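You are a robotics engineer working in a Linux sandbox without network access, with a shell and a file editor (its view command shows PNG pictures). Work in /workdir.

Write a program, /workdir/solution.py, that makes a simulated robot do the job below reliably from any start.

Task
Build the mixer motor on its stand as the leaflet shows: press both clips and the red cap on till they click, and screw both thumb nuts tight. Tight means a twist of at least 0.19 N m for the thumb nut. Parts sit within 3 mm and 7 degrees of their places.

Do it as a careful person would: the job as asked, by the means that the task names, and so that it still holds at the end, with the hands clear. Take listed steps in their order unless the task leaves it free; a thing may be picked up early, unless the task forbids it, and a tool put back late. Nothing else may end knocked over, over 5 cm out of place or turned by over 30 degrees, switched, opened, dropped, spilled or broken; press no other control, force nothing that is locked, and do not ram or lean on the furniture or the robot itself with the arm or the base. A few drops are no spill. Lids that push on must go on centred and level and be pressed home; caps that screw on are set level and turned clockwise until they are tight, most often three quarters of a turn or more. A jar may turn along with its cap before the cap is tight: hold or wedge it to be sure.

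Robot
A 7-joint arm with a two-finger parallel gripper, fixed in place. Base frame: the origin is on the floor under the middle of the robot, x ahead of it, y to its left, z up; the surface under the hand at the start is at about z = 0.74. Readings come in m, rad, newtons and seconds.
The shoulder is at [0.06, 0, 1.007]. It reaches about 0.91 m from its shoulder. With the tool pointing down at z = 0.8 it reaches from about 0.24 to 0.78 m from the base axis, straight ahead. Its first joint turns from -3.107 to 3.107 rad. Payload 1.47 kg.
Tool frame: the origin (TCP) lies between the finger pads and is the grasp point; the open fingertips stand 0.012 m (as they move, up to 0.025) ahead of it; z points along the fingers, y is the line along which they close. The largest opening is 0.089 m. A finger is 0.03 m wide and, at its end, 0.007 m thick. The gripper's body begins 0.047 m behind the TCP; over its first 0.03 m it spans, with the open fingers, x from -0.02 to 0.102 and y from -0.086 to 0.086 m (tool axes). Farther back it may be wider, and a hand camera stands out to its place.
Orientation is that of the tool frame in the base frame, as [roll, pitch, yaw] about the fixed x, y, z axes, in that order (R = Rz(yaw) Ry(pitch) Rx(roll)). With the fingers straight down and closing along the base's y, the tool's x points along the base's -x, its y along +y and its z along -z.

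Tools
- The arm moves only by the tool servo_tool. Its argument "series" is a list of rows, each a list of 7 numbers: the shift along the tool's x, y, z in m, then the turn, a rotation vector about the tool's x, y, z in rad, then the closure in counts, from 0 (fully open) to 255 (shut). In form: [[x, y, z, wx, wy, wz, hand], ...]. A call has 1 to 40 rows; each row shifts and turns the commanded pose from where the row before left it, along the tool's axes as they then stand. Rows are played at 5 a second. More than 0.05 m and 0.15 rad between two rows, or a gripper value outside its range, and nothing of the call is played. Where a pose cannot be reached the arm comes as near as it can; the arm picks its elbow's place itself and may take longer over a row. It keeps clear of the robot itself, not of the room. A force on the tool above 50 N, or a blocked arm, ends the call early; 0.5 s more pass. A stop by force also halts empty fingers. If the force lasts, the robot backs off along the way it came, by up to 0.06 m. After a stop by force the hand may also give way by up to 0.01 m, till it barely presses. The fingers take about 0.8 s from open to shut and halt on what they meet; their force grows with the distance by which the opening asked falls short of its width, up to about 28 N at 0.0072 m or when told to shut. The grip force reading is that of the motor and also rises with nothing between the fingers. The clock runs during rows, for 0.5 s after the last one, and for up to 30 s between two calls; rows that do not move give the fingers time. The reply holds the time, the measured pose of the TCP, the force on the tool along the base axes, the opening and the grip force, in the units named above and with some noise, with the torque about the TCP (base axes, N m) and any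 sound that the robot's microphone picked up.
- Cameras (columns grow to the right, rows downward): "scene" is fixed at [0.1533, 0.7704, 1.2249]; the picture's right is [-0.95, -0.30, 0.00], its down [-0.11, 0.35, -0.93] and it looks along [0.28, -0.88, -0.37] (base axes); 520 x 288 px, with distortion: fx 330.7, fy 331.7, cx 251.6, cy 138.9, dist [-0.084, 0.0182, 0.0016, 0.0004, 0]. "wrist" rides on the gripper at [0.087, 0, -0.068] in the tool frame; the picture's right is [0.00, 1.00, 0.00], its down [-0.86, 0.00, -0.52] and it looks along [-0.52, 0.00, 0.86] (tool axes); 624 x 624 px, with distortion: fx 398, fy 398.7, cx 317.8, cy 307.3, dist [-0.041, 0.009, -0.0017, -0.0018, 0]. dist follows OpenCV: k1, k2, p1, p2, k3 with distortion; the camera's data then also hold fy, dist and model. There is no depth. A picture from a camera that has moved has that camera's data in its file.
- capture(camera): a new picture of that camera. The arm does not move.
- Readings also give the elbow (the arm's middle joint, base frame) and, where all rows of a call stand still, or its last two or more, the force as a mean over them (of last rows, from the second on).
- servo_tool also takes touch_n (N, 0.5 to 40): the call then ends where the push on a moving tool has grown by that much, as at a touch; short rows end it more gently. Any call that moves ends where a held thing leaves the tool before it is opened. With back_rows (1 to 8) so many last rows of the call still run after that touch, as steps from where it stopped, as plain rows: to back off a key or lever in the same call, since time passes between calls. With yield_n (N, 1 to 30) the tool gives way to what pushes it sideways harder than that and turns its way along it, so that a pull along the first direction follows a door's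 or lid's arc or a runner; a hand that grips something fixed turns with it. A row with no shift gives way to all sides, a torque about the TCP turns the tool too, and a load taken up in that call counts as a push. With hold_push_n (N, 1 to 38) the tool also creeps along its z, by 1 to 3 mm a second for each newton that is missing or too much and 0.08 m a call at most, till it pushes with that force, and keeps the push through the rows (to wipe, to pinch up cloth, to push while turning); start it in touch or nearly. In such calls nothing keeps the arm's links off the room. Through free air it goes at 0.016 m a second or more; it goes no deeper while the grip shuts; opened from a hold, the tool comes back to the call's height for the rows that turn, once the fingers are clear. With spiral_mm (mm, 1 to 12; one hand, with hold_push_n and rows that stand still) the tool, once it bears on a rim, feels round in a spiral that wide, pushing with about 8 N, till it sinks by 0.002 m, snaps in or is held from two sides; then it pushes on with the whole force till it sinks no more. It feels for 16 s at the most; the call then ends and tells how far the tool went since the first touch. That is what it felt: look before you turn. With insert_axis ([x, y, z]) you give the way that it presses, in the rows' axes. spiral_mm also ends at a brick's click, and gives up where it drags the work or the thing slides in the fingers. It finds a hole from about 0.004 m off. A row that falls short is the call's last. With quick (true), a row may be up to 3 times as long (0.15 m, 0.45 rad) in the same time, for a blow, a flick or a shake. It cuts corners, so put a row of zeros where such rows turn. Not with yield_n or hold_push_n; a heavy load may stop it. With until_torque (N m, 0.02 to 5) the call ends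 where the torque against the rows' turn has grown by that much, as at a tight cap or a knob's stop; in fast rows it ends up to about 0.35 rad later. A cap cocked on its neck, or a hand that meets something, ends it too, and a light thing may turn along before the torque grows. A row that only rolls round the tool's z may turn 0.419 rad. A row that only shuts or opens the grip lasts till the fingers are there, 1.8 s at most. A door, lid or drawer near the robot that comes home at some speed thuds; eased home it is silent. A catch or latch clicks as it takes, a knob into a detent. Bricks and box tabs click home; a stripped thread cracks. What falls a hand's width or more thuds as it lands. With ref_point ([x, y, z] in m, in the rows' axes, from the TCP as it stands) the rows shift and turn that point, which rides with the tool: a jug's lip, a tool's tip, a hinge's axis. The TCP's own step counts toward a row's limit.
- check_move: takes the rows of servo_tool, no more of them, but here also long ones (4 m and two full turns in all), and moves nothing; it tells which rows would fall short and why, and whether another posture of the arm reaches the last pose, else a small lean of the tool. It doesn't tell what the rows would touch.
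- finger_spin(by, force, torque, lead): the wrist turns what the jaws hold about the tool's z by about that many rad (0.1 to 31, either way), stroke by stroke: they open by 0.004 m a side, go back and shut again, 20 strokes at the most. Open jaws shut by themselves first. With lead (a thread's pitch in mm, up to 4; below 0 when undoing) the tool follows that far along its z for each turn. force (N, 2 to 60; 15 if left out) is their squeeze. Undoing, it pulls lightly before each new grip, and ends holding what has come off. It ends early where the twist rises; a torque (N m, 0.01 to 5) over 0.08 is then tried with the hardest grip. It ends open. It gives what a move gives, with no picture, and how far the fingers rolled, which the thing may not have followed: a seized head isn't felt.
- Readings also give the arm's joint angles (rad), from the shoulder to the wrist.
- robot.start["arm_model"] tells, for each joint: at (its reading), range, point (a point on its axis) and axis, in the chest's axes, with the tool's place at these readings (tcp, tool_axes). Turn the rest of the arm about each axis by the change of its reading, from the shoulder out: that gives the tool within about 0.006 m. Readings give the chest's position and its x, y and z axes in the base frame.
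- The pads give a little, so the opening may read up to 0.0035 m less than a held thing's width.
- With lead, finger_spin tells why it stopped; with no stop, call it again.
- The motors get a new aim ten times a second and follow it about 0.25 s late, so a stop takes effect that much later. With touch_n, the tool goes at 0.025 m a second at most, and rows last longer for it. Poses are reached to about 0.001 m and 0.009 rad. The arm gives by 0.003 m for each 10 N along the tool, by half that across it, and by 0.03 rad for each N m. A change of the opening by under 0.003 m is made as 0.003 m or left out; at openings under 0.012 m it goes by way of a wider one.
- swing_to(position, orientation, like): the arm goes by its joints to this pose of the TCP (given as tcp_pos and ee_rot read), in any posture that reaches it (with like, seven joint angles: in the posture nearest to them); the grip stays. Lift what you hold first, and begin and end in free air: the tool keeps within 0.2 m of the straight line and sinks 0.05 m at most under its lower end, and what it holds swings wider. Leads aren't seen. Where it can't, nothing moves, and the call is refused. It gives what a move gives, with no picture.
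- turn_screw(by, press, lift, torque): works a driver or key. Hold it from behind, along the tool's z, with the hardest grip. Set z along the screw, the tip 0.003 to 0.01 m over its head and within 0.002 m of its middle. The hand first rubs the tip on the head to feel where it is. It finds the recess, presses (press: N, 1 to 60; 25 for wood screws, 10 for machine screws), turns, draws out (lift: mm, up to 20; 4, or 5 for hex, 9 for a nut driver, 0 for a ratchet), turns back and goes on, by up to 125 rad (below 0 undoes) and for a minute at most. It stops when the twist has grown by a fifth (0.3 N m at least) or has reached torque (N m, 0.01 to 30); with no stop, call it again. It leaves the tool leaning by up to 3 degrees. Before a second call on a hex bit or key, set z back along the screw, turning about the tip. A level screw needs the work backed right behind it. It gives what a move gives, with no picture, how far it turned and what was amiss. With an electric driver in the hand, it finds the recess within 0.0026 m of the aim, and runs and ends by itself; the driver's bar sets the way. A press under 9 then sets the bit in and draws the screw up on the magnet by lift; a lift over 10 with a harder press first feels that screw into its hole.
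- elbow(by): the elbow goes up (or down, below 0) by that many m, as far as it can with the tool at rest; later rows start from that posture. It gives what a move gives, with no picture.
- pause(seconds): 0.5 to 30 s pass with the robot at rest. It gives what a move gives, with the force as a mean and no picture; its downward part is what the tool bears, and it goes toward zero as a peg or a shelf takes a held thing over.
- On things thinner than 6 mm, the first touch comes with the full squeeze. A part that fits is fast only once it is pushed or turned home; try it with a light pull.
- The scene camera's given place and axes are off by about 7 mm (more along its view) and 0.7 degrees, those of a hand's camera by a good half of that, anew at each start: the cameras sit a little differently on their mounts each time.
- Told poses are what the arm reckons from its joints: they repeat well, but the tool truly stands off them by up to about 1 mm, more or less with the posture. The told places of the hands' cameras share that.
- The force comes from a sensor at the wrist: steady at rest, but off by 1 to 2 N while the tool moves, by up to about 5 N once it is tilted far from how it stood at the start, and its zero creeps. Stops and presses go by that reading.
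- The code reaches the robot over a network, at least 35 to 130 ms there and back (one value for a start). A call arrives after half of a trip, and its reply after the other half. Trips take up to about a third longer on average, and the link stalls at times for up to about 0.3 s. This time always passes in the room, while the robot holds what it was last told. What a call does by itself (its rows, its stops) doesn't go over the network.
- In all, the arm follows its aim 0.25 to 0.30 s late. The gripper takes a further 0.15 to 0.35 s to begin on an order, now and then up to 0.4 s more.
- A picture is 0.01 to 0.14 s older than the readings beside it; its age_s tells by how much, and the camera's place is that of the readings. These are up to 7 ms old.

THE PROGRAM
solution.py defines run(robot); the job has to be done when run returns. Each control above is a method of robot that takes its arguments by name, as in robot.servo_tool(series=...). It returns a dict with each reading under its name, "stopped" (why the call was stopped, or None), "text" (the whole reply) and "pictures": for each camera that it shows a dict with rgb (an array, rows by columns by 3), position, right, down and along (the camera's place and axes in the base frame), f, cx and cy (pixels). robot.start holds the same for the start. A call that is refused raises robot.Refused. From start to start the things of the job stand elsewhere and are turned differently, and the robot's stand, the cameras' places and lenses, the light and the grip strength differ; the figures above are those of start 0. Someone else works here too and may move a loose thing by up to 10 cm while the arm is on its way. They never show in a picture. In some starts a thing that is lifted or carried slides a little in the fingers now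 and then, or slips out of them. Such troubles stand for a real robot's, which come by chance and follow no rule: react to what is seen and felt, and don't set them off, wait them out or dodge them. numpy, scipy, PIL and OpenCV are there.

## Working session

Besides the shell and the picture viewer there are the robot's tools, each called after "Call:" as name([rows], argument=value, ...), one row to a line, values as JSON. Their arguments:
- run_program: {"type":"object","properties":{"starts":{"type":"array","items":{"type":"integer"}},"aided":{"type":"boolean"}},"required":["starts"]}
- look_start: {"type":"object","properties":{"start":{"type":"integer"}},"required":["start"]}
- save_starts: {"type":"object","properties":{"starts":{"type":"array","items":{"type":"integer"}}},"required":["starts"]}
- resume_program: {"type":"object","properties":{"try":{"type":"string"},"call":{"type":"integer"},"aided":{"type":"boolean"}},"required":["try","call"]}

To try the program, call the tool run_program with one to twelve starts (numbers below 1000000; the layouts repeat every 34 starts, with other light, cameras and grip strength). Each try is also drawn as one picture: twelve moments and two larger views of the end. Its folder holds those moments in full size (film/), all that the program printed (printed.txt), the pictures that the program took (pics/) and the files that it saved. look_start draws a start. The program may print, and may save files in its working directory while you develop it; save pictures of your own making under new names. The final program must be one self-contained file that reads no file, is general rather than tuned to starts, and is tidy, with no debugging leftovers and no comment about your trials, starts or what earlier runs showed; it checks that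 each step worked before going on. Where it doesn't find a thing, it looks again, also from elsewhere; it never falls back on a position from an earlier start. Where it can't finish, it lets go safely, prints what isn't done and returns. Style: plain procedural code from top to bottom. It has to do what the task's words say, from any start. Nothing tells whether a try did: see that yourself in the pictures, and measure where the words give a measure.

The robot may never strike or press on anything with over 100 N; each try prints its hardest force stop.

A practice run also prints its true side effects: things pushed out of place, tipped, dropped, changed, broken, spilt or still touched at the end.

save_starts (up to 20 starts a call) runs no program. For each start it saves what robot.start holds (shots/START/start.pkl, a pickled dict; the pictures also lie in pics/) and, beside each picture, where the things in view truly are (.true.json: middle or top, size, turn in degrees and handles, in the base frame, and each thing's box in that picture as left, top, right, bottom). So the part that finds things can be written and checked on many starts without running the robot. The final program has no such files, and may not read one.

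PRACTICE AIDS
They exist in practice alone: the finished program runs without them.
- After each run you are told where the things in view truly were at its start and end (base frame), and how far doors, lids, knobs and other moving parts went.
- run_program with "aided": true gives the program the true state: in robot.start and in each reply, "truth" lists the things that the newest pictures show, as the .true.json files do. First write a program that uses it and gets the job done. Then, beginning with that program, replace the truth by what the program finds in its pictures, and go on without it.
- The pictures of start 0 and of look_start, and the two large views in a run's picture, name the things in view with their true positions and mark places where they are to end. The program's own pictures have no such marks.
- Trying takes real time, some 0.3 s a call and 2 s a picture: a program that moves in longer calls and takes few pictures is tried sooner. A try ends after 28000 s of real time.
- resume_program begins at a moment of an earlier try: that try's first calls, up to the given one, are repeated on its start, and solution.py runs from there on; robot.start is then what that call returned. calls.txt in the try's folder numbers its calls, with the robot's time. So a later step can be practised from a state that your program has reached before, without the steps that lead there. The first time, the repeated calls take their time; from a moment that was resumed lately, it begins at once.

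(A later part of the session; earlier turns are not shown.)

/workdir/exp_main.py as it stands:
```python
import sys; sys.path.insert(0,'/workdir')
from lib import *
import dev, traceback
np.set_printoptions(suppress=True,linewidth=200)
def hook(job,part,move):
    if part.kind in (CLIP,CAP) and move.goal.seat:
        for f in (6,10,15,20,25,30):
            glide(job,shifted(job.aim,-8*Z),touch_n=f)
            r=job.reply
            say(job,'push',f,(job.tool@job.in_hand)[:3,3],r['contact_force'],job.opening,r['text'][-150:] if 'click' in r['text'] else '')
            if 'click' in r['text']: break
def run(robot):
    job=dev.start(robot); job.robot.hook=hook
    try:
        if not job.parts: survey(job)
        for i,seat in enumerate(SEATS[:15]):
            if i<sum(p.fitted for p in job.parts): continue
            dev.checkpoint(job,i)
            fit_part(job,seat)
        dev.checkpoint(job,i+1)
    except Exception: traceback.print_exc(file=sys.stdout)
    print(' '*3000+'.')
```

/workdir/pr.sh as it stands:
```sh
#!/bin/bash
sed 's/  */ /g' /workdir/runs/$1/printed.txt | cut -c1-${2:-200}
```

```bash
cd /workdir && ./pr.sh 017_start4 1200
```

```text
 [372] servo_tool {'heard': 'thud'}
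[376 468s] find thumb nut [0.84] [[-93.0, -4.0, 14.0]]
== checkpoint 15 at call 376
[376 468s] plan thumb nut 1.6 w 25.4 lean 10.0 10.0 lift 0.0 seat
[379 472s] refit thumb nut 0.72 [0.22 0. ] [-92.58 -3.46 14.01] 0.0
[381 474s] refit thumb nut 0.74 [0.44 0. ] [-92.45 -3.6 14.48] 0.0
[383 477s] down -0.17 False 1.83
[384 478s] grip 25.3 25.4 27.3 [-0.2 -0.5 -0.9]
[389 482s] hold 0.64 0.81 [ 0.35 0.02 -0.69] [-0.03 -0.44 -0.01] 25.3
[389 482s] host 0.72 [ 0.18 -0.1 -0.59] 0.0
[391 485s] set lift 0 short 8.64 True [ 0.2 -0.5 -1.1] [-37.64 0.16 145.06]
== checkpoint nut at call 391
 [392] finger_spin {'fingers rolled': 17.628, 'strokes': 7}
[392 549s] spin [-37.16 6.72 139.75] time_s: 549.2
tcp_pos: [0.4861, 0.2972, 0.9161]
ee_rot: [-2.977, 0.058, -1.923]
contact_force: [-0.5, -0.7, -0.7]
mean force: [-0.38, -1.2, -0.77]
moment: [0.11, -0.09, 0.02]
grip_width: 0.0385
grasp_force: 0.0
joint angles: [0.557, 0.127, 0.089, 2.08, -0.164, 0.805, 2.679]
elbow: [0.133, 0.051, 1.291]
chest position: [-0.0, 0.0, 1.0071]
chest axes: [[1.0, 0.0, 0.0], [0.0, 1.0, 0.0], [0.0, 0.0, 1.0]]
fingers rolled: 17.628
strokes: 7
 [393] finger_spin {'fingers rolled': 15.708, 'strokes': 6}
[393 614s] spin [-36.9 7. 137.59] time_s: 613.8
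tcp_pos: [0.4864, 0.297, 0.9139]
ee_rot: [-2.976, 0.063, -1.917]
contact_force: [-0.2, -1.0, -0.4]
mean force: [-0.24, -0.81, -0.2]
moment: [0.16, -0.05, 0.03]
grip_width: 0.0396
grasp_force: 0.1
joint angles: [0.524, 0.127, 0.122, 2.089, -0.169, 0.789, 2.677]
elbow: [0.1339, 0.0498, 1.2911]
chest position: [-0.0, 0.0, 1.0071]
chest axes: [[1.0, 0.0, 0.0], [0.0, 1.0, 0.0], [0.0, 0.0, 1.0]]
fingers rolled: 15.708
strokes: 6
 [394] finger_spin {'fingers rolled': 4.59, 'strokes': 5}
[394 661s] spin [-32.52 0.18 137.58] time_s: 661.1
tcp_pos: [0.486, 0.2965, 0.9141]
ee_rot: [2.968, 0.009, 1.571]
contact_force: [-0.3, -1.1, -0.2]
mean force: [-0.23, -1.1, -0.25]
moment: [0.17, -0.06, 0.04]
grip_width: 0.0396
grasp_force: 0.0
joint angles: [0.297, 0.14, 0.36, 2.08, -0.222, 0.81, -0.778]
elbow: [0.1401, 0.0441, 1.2899]
chest position: [-0.0, 0.0, 1.0071]
chest axes: [[1.0, 0.0, 0.0], [0.0, 1.0, 0.0], [0.0, 0.0, 1.0]]
fingers rolled: 4.59
strokes: 5
stopped: the twist at the wrist rose to the torque asked for
[399 665s] host 0.74 [-0.02 -0.09 -0.54] 0.0
[399 665s] inspect thumb nut 0.69 0.9 [-0.24 0.28 1.84] [1.85 0.64]
== checkpoint 16 at call 399
 .
```

```bash
cd /workdir && wc -l src/*.py dev.py exp_main.py offline.py && cat mk.sh && cat src/10_geometry.py src/20_models.py
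```

```text
  185 src/10_geometry.py
  150 src/20_models.py
  184 src/30_vision.py
  257 src/40_arm.py
  249 src/45_find.py
  203 src/50_look.py
  208 src/60_plan.py
  158 src/70_handle.py
   58 dev.py
   22 exp_main.py
   38 offline.py
 1712 total
#!/bin/bash
cd /workdir; cat src/*.py > lib.py
"""Builds the mixer motor on its stand. Lengths are in millimetres, angles in degrees."""
import functools
import itertools
from types import SimpleNamespace as Record

import cv2
import numpy as np
from scipy.optimize import least_squares
from scipy.spatial.transform import Rotation

# ---------------------------------------------------------------- poses and solids

X, Y, Z = np.eye(3)
DOWN = np.diag([-1.0, 1.0, -1.0])


def unit(v):
    return v / np.maximum(np.linalg.norm(v, axis=-1, keepdims=True), 1e-12)


def rot(axis, degrees):
    return cv2.Rodrigues(unit(np.asarray(axis, float)) * np.radians(degrees))[0]


def rotvec(R):
    return Rotation.from_matrix(R).as_rotvec()


def angle_of(R):
    return np.degrees(np.arccos(np.clip((np.trace(R[:3, :3]) - 1) / 2, -1, 1)))


def between(a, b):
    return np.degrees(np.arccos(np.clip(unit(a) @ unit(b), -1, 1)))


def turn_onto(a, b):
    """The shortest rotation that takes direction a to direction b."""
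    axis = np.cross(a, b)
    if np.linalg.norm(axis) < 1e-9:
        axis = np.cross(a, X if abs(a[0]) < 0.9 else Y)
    return rot(axis, between(a, b))


def frame(p=(0, 0, 0), R=None):
    T = np.eye(4)
    T[:3, 3] = p
    if R is not None:
        T[:3, :3] = R
    return T


def inverse(T):
    return frame(-T[:3, :3].T @ T[:3, 3], T[:3, :3].T)


def apply(T, points):
    return np.asarray(points, float) @ T[:3, :3].T + T[:3, 3]


def shifted(T, by):
    return frame(T[:3, 3] + by, T[:3, :3])


def heading(v):
    return np.degrees(np.arctan2(v[1], v[0]))


def box(x0, x1, y0, y1, z0, z1):
    return "box", (min(x0, x1), max(x0, x1), min(y0, y1), max(y0, y1), z0, z1)


def tube(outer, inner, z0, z1, x=0.0, y=0.0):
    return "tube", (x, y, outer, inner, z0, z1)


def distance_to(solids, P):
    """Signed distance of points from a union of solids."""
    best = np.full(P.shape[:-1], np.inf)
    x, y, z = P[..., 0], P[..., 1], P[..., 2]
    for kind, (a, b, c, d, z0, z1) in solids:
        dz = np.maximum(z0 - z, z - z1)
        if kind == "box":
            dx, dy = np.maximum(a - x, x - b), np.maximum(c - y, y - d)
        else:
            r = np.hypot(x - a, y - b)
            dx = dy = np.maximum(r - c, d - r) if d else r - c
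        far = np.maximum(dx, 0) ** 2 + np.maximum(dz, 0) ** 2
        if kind == "box":
            far = far + np.maximum(dy, 0) ** 2
        best = np.minimum(best, np.sqrt(far) + np.minimum(np.maximum(np.maximum(dx, dy), dz), 0))
    return best


def hidden(solids, P, eye, skin=0.12):
    """Tells for each point whether a solid stands between it and the eye."""
    D = eye - P
    D = np.where(np.abs(D) < 1e-9, 1e-9, D)
    cut = np.zeros(len(P), bool)

    def slab(axis, low, high):
        s, t = (low + skin - P[:, axis]) / D[:, axis], (high - skin - P[:, axis]) / D[:, axis]
        return np.minimum(s, t), np.maximum(s, t)

    def disc(x, y, radius):
        px, py = P[:, 0] - x, P[:, 1] - y
        square = D[:, 0] ** 2 + D[:, 1] ** 2
        middle = -(px * D[:, 0] + py * D[:, 1]) / square
        half = np.sqrt(np.maximum(middle ** 2 - (px ** 2 + py ** 2 - radius ** 2) / square, 0))
        return middle - half, middle + half

    for kind, (a, b, c, d, z0, z1) in solids:
        spans = [slab(2, z0, z1)] + ([slab(0, a, b), slab(1, c, d)] if kind == "box" else [disc(a, b, c - skin)])
        enter = np.maximum(np.max([s[0] for s in spans], 0), 0)
        leave = np.minimum(np.min([s[1] for s in spans], 0), 1)
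        meets = enter < leave
        if kind == "tube" and d:
            bore = disc(a, b, d + skin)
            meets &= (enter < bore[0]) | (leave > bore[1])
        cut |= meets
    return cut


def sharp_edges(solids, step):
    """Points on the edges of a union of solids, with the edges' directions."""
    points, ways = [], []
    for kind, (a, b, c, d, z0, z1) in solids:
        if kind == "box":
            limits = np.array([[a, b], [c, d], [z0, z1]])
            for axis, i, j in itertools.product(range(3), range(2), range(2)):
                n = max(int((limits[axis, 1] - limits[axis, 0]) / step), 1)
                P = np.zeros((n, 3))
                P[:, axis] = np.interp((np.arange(n) + 0.5) / n, [0, 1], limits[axis])
                P[:, axis - 1], P[:, axis - 2] = limits[axis - 1, i], limits[axis - 2, j]
                points.append(P)
                ways.append(np.tile(np.eye(3)[axis], (n, 1)))
        else:
            for radius, z in itertools.product((c, d) if d else (c,), (z0, z1)):
                t = np.linspace(0, 2 * np.pi, 4 * max(int(1.57 * radius / step), 3), endpoint=False)
                points.append(np.c_[a + radius * np.cos(t), b + radius * np.sin(t), z + 0 * t])
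                ways.append(np.c_[-np.sin(t), np.cos(t), 0 * t])
    P, W = np.vstack(points), np.vstack(ways)
    u = np.where(np.abs(W[:, 2:]) > 0.5, X, Z)
    v = np.cross(W, u)
    filled = sum(distance_to(solids, P + 0.15 * (i * u + j * v)) < 0 for i in (-1, 1) for j in (-1, 1))
    keep = filled % 2 == 1
    return P[keep], W[keep]


def flanks(solids, eye, step):
    """Points on the lines along which round solids turn away from the eye."""
    points = [np.zeros((0, 3))]
    for kind, (x, y, radius, _, z0, z1) in solids:
        away = np.hypot(eye[0] - x, eye[1] - y)
        if kind == "tube" and away > 1.05 * radius and z1 - z0 >= step:
            n = int((z1 - z0) / step)
            z = z0 + (np.arange(n) + 0.5) / n * (z1 - z0)
            for side in (-1, 1):
                t = np.arctan2(eye[1] - y, eye[0] - x) + side * np.arccos(radius / away)
                points.append(np.c_[x + radius * np.cos(t) + 0 * z, y + radius * np.sin(t) + 0 * z, z])
    return np.vstack(points)


def skin_points(solids, step):
    """Points spread over the surface of a union of solids."""
    points = []
    for kind, (a, b, c, d, z0, z1) in solids:
        def spread(low, high):
            return np.linspace(low, high, int((high - low) / step) + 2)
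        if kind == "box":
            points.append(np.stack(np.meshgrid(spread(a, b), spread(c, d), spread(z0, z1)), -1).reshape(-1, 3))
        else:
            for radius in spread(d, c):
                t, z = np.meshgrid(np.linspace(0, 2 * np.pi, int(6.3 * radius / step) + 6)[1:], spread(z0, z1))
                points.append(np.c_[a + radius * np.cos(t.ravel()), b + radius * np.sin(t.ravel()), z.ravel()])
    P = np.vstack(points)
    return P[distance_to(solids, P) > -0.2]


def shape(solids, step, soft=()):
    """A model for fitting. Soft solids take up room, but have no clear edges."""
    points, ways = sharp_edges(solids, step)
    return Record(solids=solids + list(soft), edged=solids, step=step, points=points, ways=ways)


# ---------------------------------------------------------------- shapes of the fixtures, the hand and the parts
# Bench axes: the origin is on the mat under the stand's middle, x runs through the studs, y toward the leaflet.

MAT_HEIGHT = 740.0
STUD, STUD_TOP = 38.0, 148.0
SIDES = (-1, 1)

STAND = shape(
    [box(-65, 65, -45, 45, 0, 6), tube(32, 14, 6, 22), tube(14, 5.4, 6, 16)]
    + [s for k in SIDES for s in (box(k * 29, k * 46, -8, 8, 6, 22), tube(2.9, 0, 22, STUD_TOP, k * STUD))]
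    + [tube(4.3, 0, 6, 10, i * 56, j * 36) for i in SIDES for j in SIDES], 2.5)
LABEL = box(-35, 35, -45, -31, 0, 6.3)
BOARD = shape([box(-130, 130, -110, 110, 0, 9), tube(17, 5.3, 9, 27, 85, 62),
               tube(2.5, 0, 9, 18, -95.3, 70), tube(2.5, 0, 9, 18, -35.3, 70)], 4)
LEAFLET = [box(-210, 210, 0, 300, -200, 0)]
LEAFLET_FOOT = Record(solids=[], edged=[], step=5, ways=np.array(([X] * 50 + [Y] * 60) * 2), points=np.array(
    [p for margin in (0, 7.5) for p in [(x, margin, 0) for x in range(-196, 200, 8)]
     + [(k * (210 - margin), y, 0) for k in SIDES for y in range(10, 250, 8)]], float))
BOARD_NEAR = frame((-245, -35, 0))
LEAFLET_NEAR = frame((20, 92.4, 6.3), rot(X, 60))
MAT_LOW, MAT_HIGH = np.array([-440.0, -205.0]), np.array([440.0, 292.0])

BODY = [box(-21, 27, -50, 50, -75, -47), box(-31, 31, -51, 51, -115, -75), box(-38, 38, -48, 48, -152, -115),
        box(-56, -28, -18, 18, -124, -78), box(68, 107, -15, 15, -100, -63), box(30, 75, -7, 7, -130, -88),
        tube(39, 0, -200, -150), box(-11, 11, -57, -35, -181, -158)]


def tip_ahead(opening):
    """How far the fingertips stand ahead of the TCP; they swing on 55 mm links."""
    return np.sqrt(55 ** 2 - (opening / 2 - 9) ** 2) - 29.9


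def fingers(opening):
    y, z = opening / 2, tip_ahead(opening)
    return [s for k in SIDES for s in (box(-15, 15, k * y, k * (y + 6.5), z - 19, z),
                                       box(-15.5, 15.5, k * y, k * (y + 11.5), z - 42, z - 19))]


def linkage(opening):
    y, z = opening / 2, tip_ahead(opening)
    swing = np.arcsin((y - 9) / 55) + 0.515
    corner_y, corner_z = 36 + 54.4 * np.sin(swing), 54.4 * np.cos(swing) - 91
    return [s for k in SIDES for s in (box(-16, 16, k * y, k * (y + 22), z - 53, z - 39),
                                       box(-16, 16, k * (y + 5), k * (y + 34), z - 70, z - 49),
                                       box(-8, 8, k * 35, k * corner_y, corner_z - 20, corner_z + 14))]


def ears(z0, z1):
    return [s for k in SIDES for s in (tube(7, 3.3, z0, z1, k * STUD), box(k * 28.5, k * 32, -4, 4, z0, z1))]


def grip(centre, across, width, reach, cost=0.0):
    """A place to pinch: its middle, the line of closing (None: any line across the part's axis) and the width.

    reach gives the half sizes of the faces that the pads may touch, level and upright.
    """
    return Record(centre=np.array(centre, float), across=across, width=width, reach=reach, cost=cost)


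def ring_grips(z0, z1, ear_cost):
    middle, half = (z0 + z1) / 2, (z1 - z0) / 2
    return [grip((0, 0, middle), rot(Z, a) @ Y, 59, (0, half), abs(a) / 20) for a in (0, -20, 20, -38, 38)] + [
        grip((k * STUD, 0, middle), rot(Z, a) @ Y, 14, (0, half), ear_cost) for k in SIDES for a in (0, -30, 30)]


def kind_of(name, count, solids, colours, spot, rests, grips, round_=False, flips=(), soft=()):
    """colours: all that the part shows; spot: a telling colour, its radius and its heights over the ground;
    rests: the part's directions that may point up as it lies; flips: half turns that leave it the same."""
    model = shape(solids, 1.0 if count > 1 else 1.8, soft)
    top = max(size[5] for _, size in model.solids)
    middle = frame((0, 0, top / 2))
    skin = skin_points(model.solids, 2)
    radius = np.linalg.norm(skin - middle[:3, 3], axis=1).max()
    return Record(name=name, count=count, model=model, top=top, skin=skin,
                  radius=radius, middle=middle[:3, 3], anchor=Z * (top / 2 if top < 100 else 100), colours=colours.split(), spot=spot, grips=grips, round=round_, turns={},
                  rests=[unit(np.array(up, float)) for up in rests],
                  same=[np.eye(4)] + [middle @ frame(R=rot(axis, 180)) @ inverse(middle) for axis in flips])


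ON_EAR = (0.59, 0.81, 0)
CAP = kind_of("red cap", 1, [tube(20, 17.6, 0, 11), tube(20, 0, 11, 13)], "red", ("red", 19, (10,)), [Z, -Z, X],
              [grip((0, 0, 6.5), None, 40, (0, 6))], True)
PLATE = kind_of(
    "brush plate", 1,
    [tube(29.4, 12.4, 0, 4)] + ears(0, 4) + [s for k in SIDES for s in (
        tube(7.5, 5.9, 4, 10.5, k * 21.5), box(-8, 8, k * 27, k * 32.4, 0, 4), box(-5.2, 5.2, k * 30.3, k * 31.5, 4, 11.5),
        box(-6.3, -5.2, k * 12.7, k * 31.5, 4, 11.5), box(5.2, 6.3, k * 12.7, k * 31.5, 4, 11.5))],
    "brown copper brass", ("brown", 28, (4,)), [Z, -Z],
    [grip((0, 0, 7.8), Y, 64.8, (6, 3.7))] + [grip((0, k * 22, 7.8), X, 12.6, (9, 3.7), 2) for k in SIDES]
    + [grip((k * 21.5, 0, 7.2), rot(Z, a) @ Y, 15, (0, 3.2), 2) for k in SIDES for a in (0, -30, 30)], flips=[Z])
BAFFLE = kind_of("air baffle", 1, [tube(29.5, 26.7, 0, 30)] + ears(0, 30), "dark", ("dark", 32, (20,)), [Z, ON_EAR],
                 ring_grips(0, 30, 4), flips=[Z, X, Y])
STATOR = kind_of("stator", 1, [tube(29.4, 19, 9, 45)] + ears(9, 45), "copper dark light", ("dark light copper", 30, (40,)),
                 [Z, ON_EAR], ring_grips(9, 45, 0)[:5], flips=[Z, X, Y],
                 soft=[tube(4, 0, 0, 54, *(rot(Z, a) @ Y * 22 * k)[:2]) for k in SIDES for a in (-45, -22, 0, 22, 45)])
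ARMATURE = kind_of(
    "armature", 1,
    [tube(5, 0, 0, 14.5), tube(6.4, 0, 14.5, 22), tube(24.6, 0, 22, 28.5), tube(17.4, 0, 42, 80),
     tube(11, 0, 97, 120.3), tube(6.3, 0, 120.3, 128), tube(5, 0, 128, 139.6)],
    "copper brown dark light", ("copper", 14, (100, 70, 18)), [Z, (1, 0, -0.13)],
    [grip((0, 0, 108.5), None, 22, (0, 11)), grip((0, 0, 61), None, 35, (0, 18), 2)], True,
    soft=[tube(14, 0, 28.5, 42), tube(15.5, 0, 80, 89), tube(10, 0, 89, 97)])
COLLAR = kind_of("collar", 1, [tube(29.6, 26, 0, 18)] + ears(0, 18), "light", ("light", 32, (14,)), [Z, ON_EAR],
                 ring_grips(0, 18, 4), flips=[Z, X, Y])
BRIDGE = kind_of(
    "bridge", 1,
    [tube(17, 14, 22, 33), tube(14, 7, 22, 27.5)]
    + [s for k in SIDES for s in (tube(7, 3.3, 0, 27, k * STUD), box(k * 15, k * 33.5, -5.9, 5.9, 22, 27))],
    "light", ("light", 18, (28, 8)), [Z, -Z, (0, 1, -0.4)],
    [grip((0, 0, 27.5), rot(Z, a) @ Y, 34, (0, 5.5), abs(a) / 20) for a in (0, -22, 22, -45, 45)]
    + [grip((k * STUD, 0, 13.5), rot(Z, a) @ Y, 14, (0, 13), 5) for k in SIDES for a in (0, -30, 30, -60, 60)], flips=[Z])
NUT = kind_of("thumb nut", 2, [tube(12.7, 3.2, 17, 28), tube(6, 3.2, 0, 17)], "brass light", ("brass", 12, (22, 8)),
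              [Z, -Z, X, (1, 0, 0.39)], [grip((0, 0, 22.5), None, 25.4, (0, 5.5)), grip((0, 0, 8), None, 12, (0, 8), 1)], True)
BEARING = kind_of("bearing", 2, [tube(13, 11.1, 0, 8), tube(11.1, 7.1, 0.3, 7.7), tube(7.1, 5.1, 0, 8)],
                  "blue light dark", ("blue", 11, (8,)), [Z, X], [grip((0, 0, 4), None, 26, (0, 4))], True, [X])
CLIP = kind_of("clip", 2, [box(-8.8, 8.8, -6.5, 6.5, 11.3, 13)] + [box(k * 7.1, k * 8.8, -6.5, 6.5, 0, 11.3) for k in SIDES],
               "blue", ("blue", 9, (9,)), [Z, -Z, X, Y],
               [grip((0, 0, 6.5), X, 17.6, (6.5, 6.5))] + [grip((k * 8, 0, 6.5), Y, 13, (0.8, 6.5), 1) for k in SIDES], flips=[Z])
CHOKE = kind_of("choke", 2, [tube(5.3, 0, 0, 18)], "copper brown dark light", ("copper brown dark light", 6.5, (10,)), [Z, X],
                [grip((0, 0, 9), None, 10.6, (0, 9))], True, [X])
BRUSH = kind_of("brush", 2, [box(-3.95, 3.95, -8.4, 8.4, 0, 16)], "dark", ("dark", 8, (10,)), [Z, Y, X],
                [grip((0, 0, 8), X, 8, (8.4, 8)), grip((0, 0, 8), Y, 16.8, (4, 8), 1)], flips=[Z, X, Y])
KINDS = [CAP, PLATE, ARMATURE, BAFFLE, STATOR, COLLAR, BRIDGE, NUT, BEARING, CLIP, BRUSH, CHOKE]


def seat_for(kind, x, y, z, fall, host=None):
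    """Where a part belongs, how far above that it may be let go, and the kind of part that takes it (None: the stand)."""
    return Record(kind=kind, pose=frame((x, y, z)), fall=fall, host=host)


SEATS = ([seat_for(BEARING, 0, 0, 16, 24), seat_for(ARMATURE, 0, 0, 7, 1, BEARING), seat_for(BAFFLE, 0, 0, 22, 48),
          seat_for(STATOR, 0, 0, 43, 16), seat_for(COLLAR, 0, 0, 88, 4), seat_for(PLATE, 0, 0, 106, 3)]
         + [seat_for(CHOKE, k * 21.5, 0, 110, 2, PLATE) for k in SIDES]
         + [seat_for(BRUSH, 0, k * 21, 110, 2, PLATE) for k in SIDES]
         + [seat_for(CLIP, 0, k * 22, 116, 2, PLATE) for k in SIDES]
         + [seat_for(BRIDGE, 0, 0, 110, 3), seat_for(BEARING, 0, 0, 137.5, 4, BRIDGE), seat_for(CAP, 0, 0, 138.5, 2, BRIDGE)]
         + [seat_for(NUT, k * STUD, 0, 137, 1) for k in SIDES])


def middle_of(kind, T):
    return apply(T, kind.middle)


def difference(kind, A, B):
    """The distance and the angle between two poses of a part, not counting turns that leave it the same."""
    turns = [(inverse(A) @ B @ S)[:3, :3] for S in kind.same]
    angle = min(between(Z, R[:, 2]) if kind.round else angle_of(R) for R in turns)
    return np.linalg.norm(middle_of(kind, A) - middle_of(kind, B)), angle
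```

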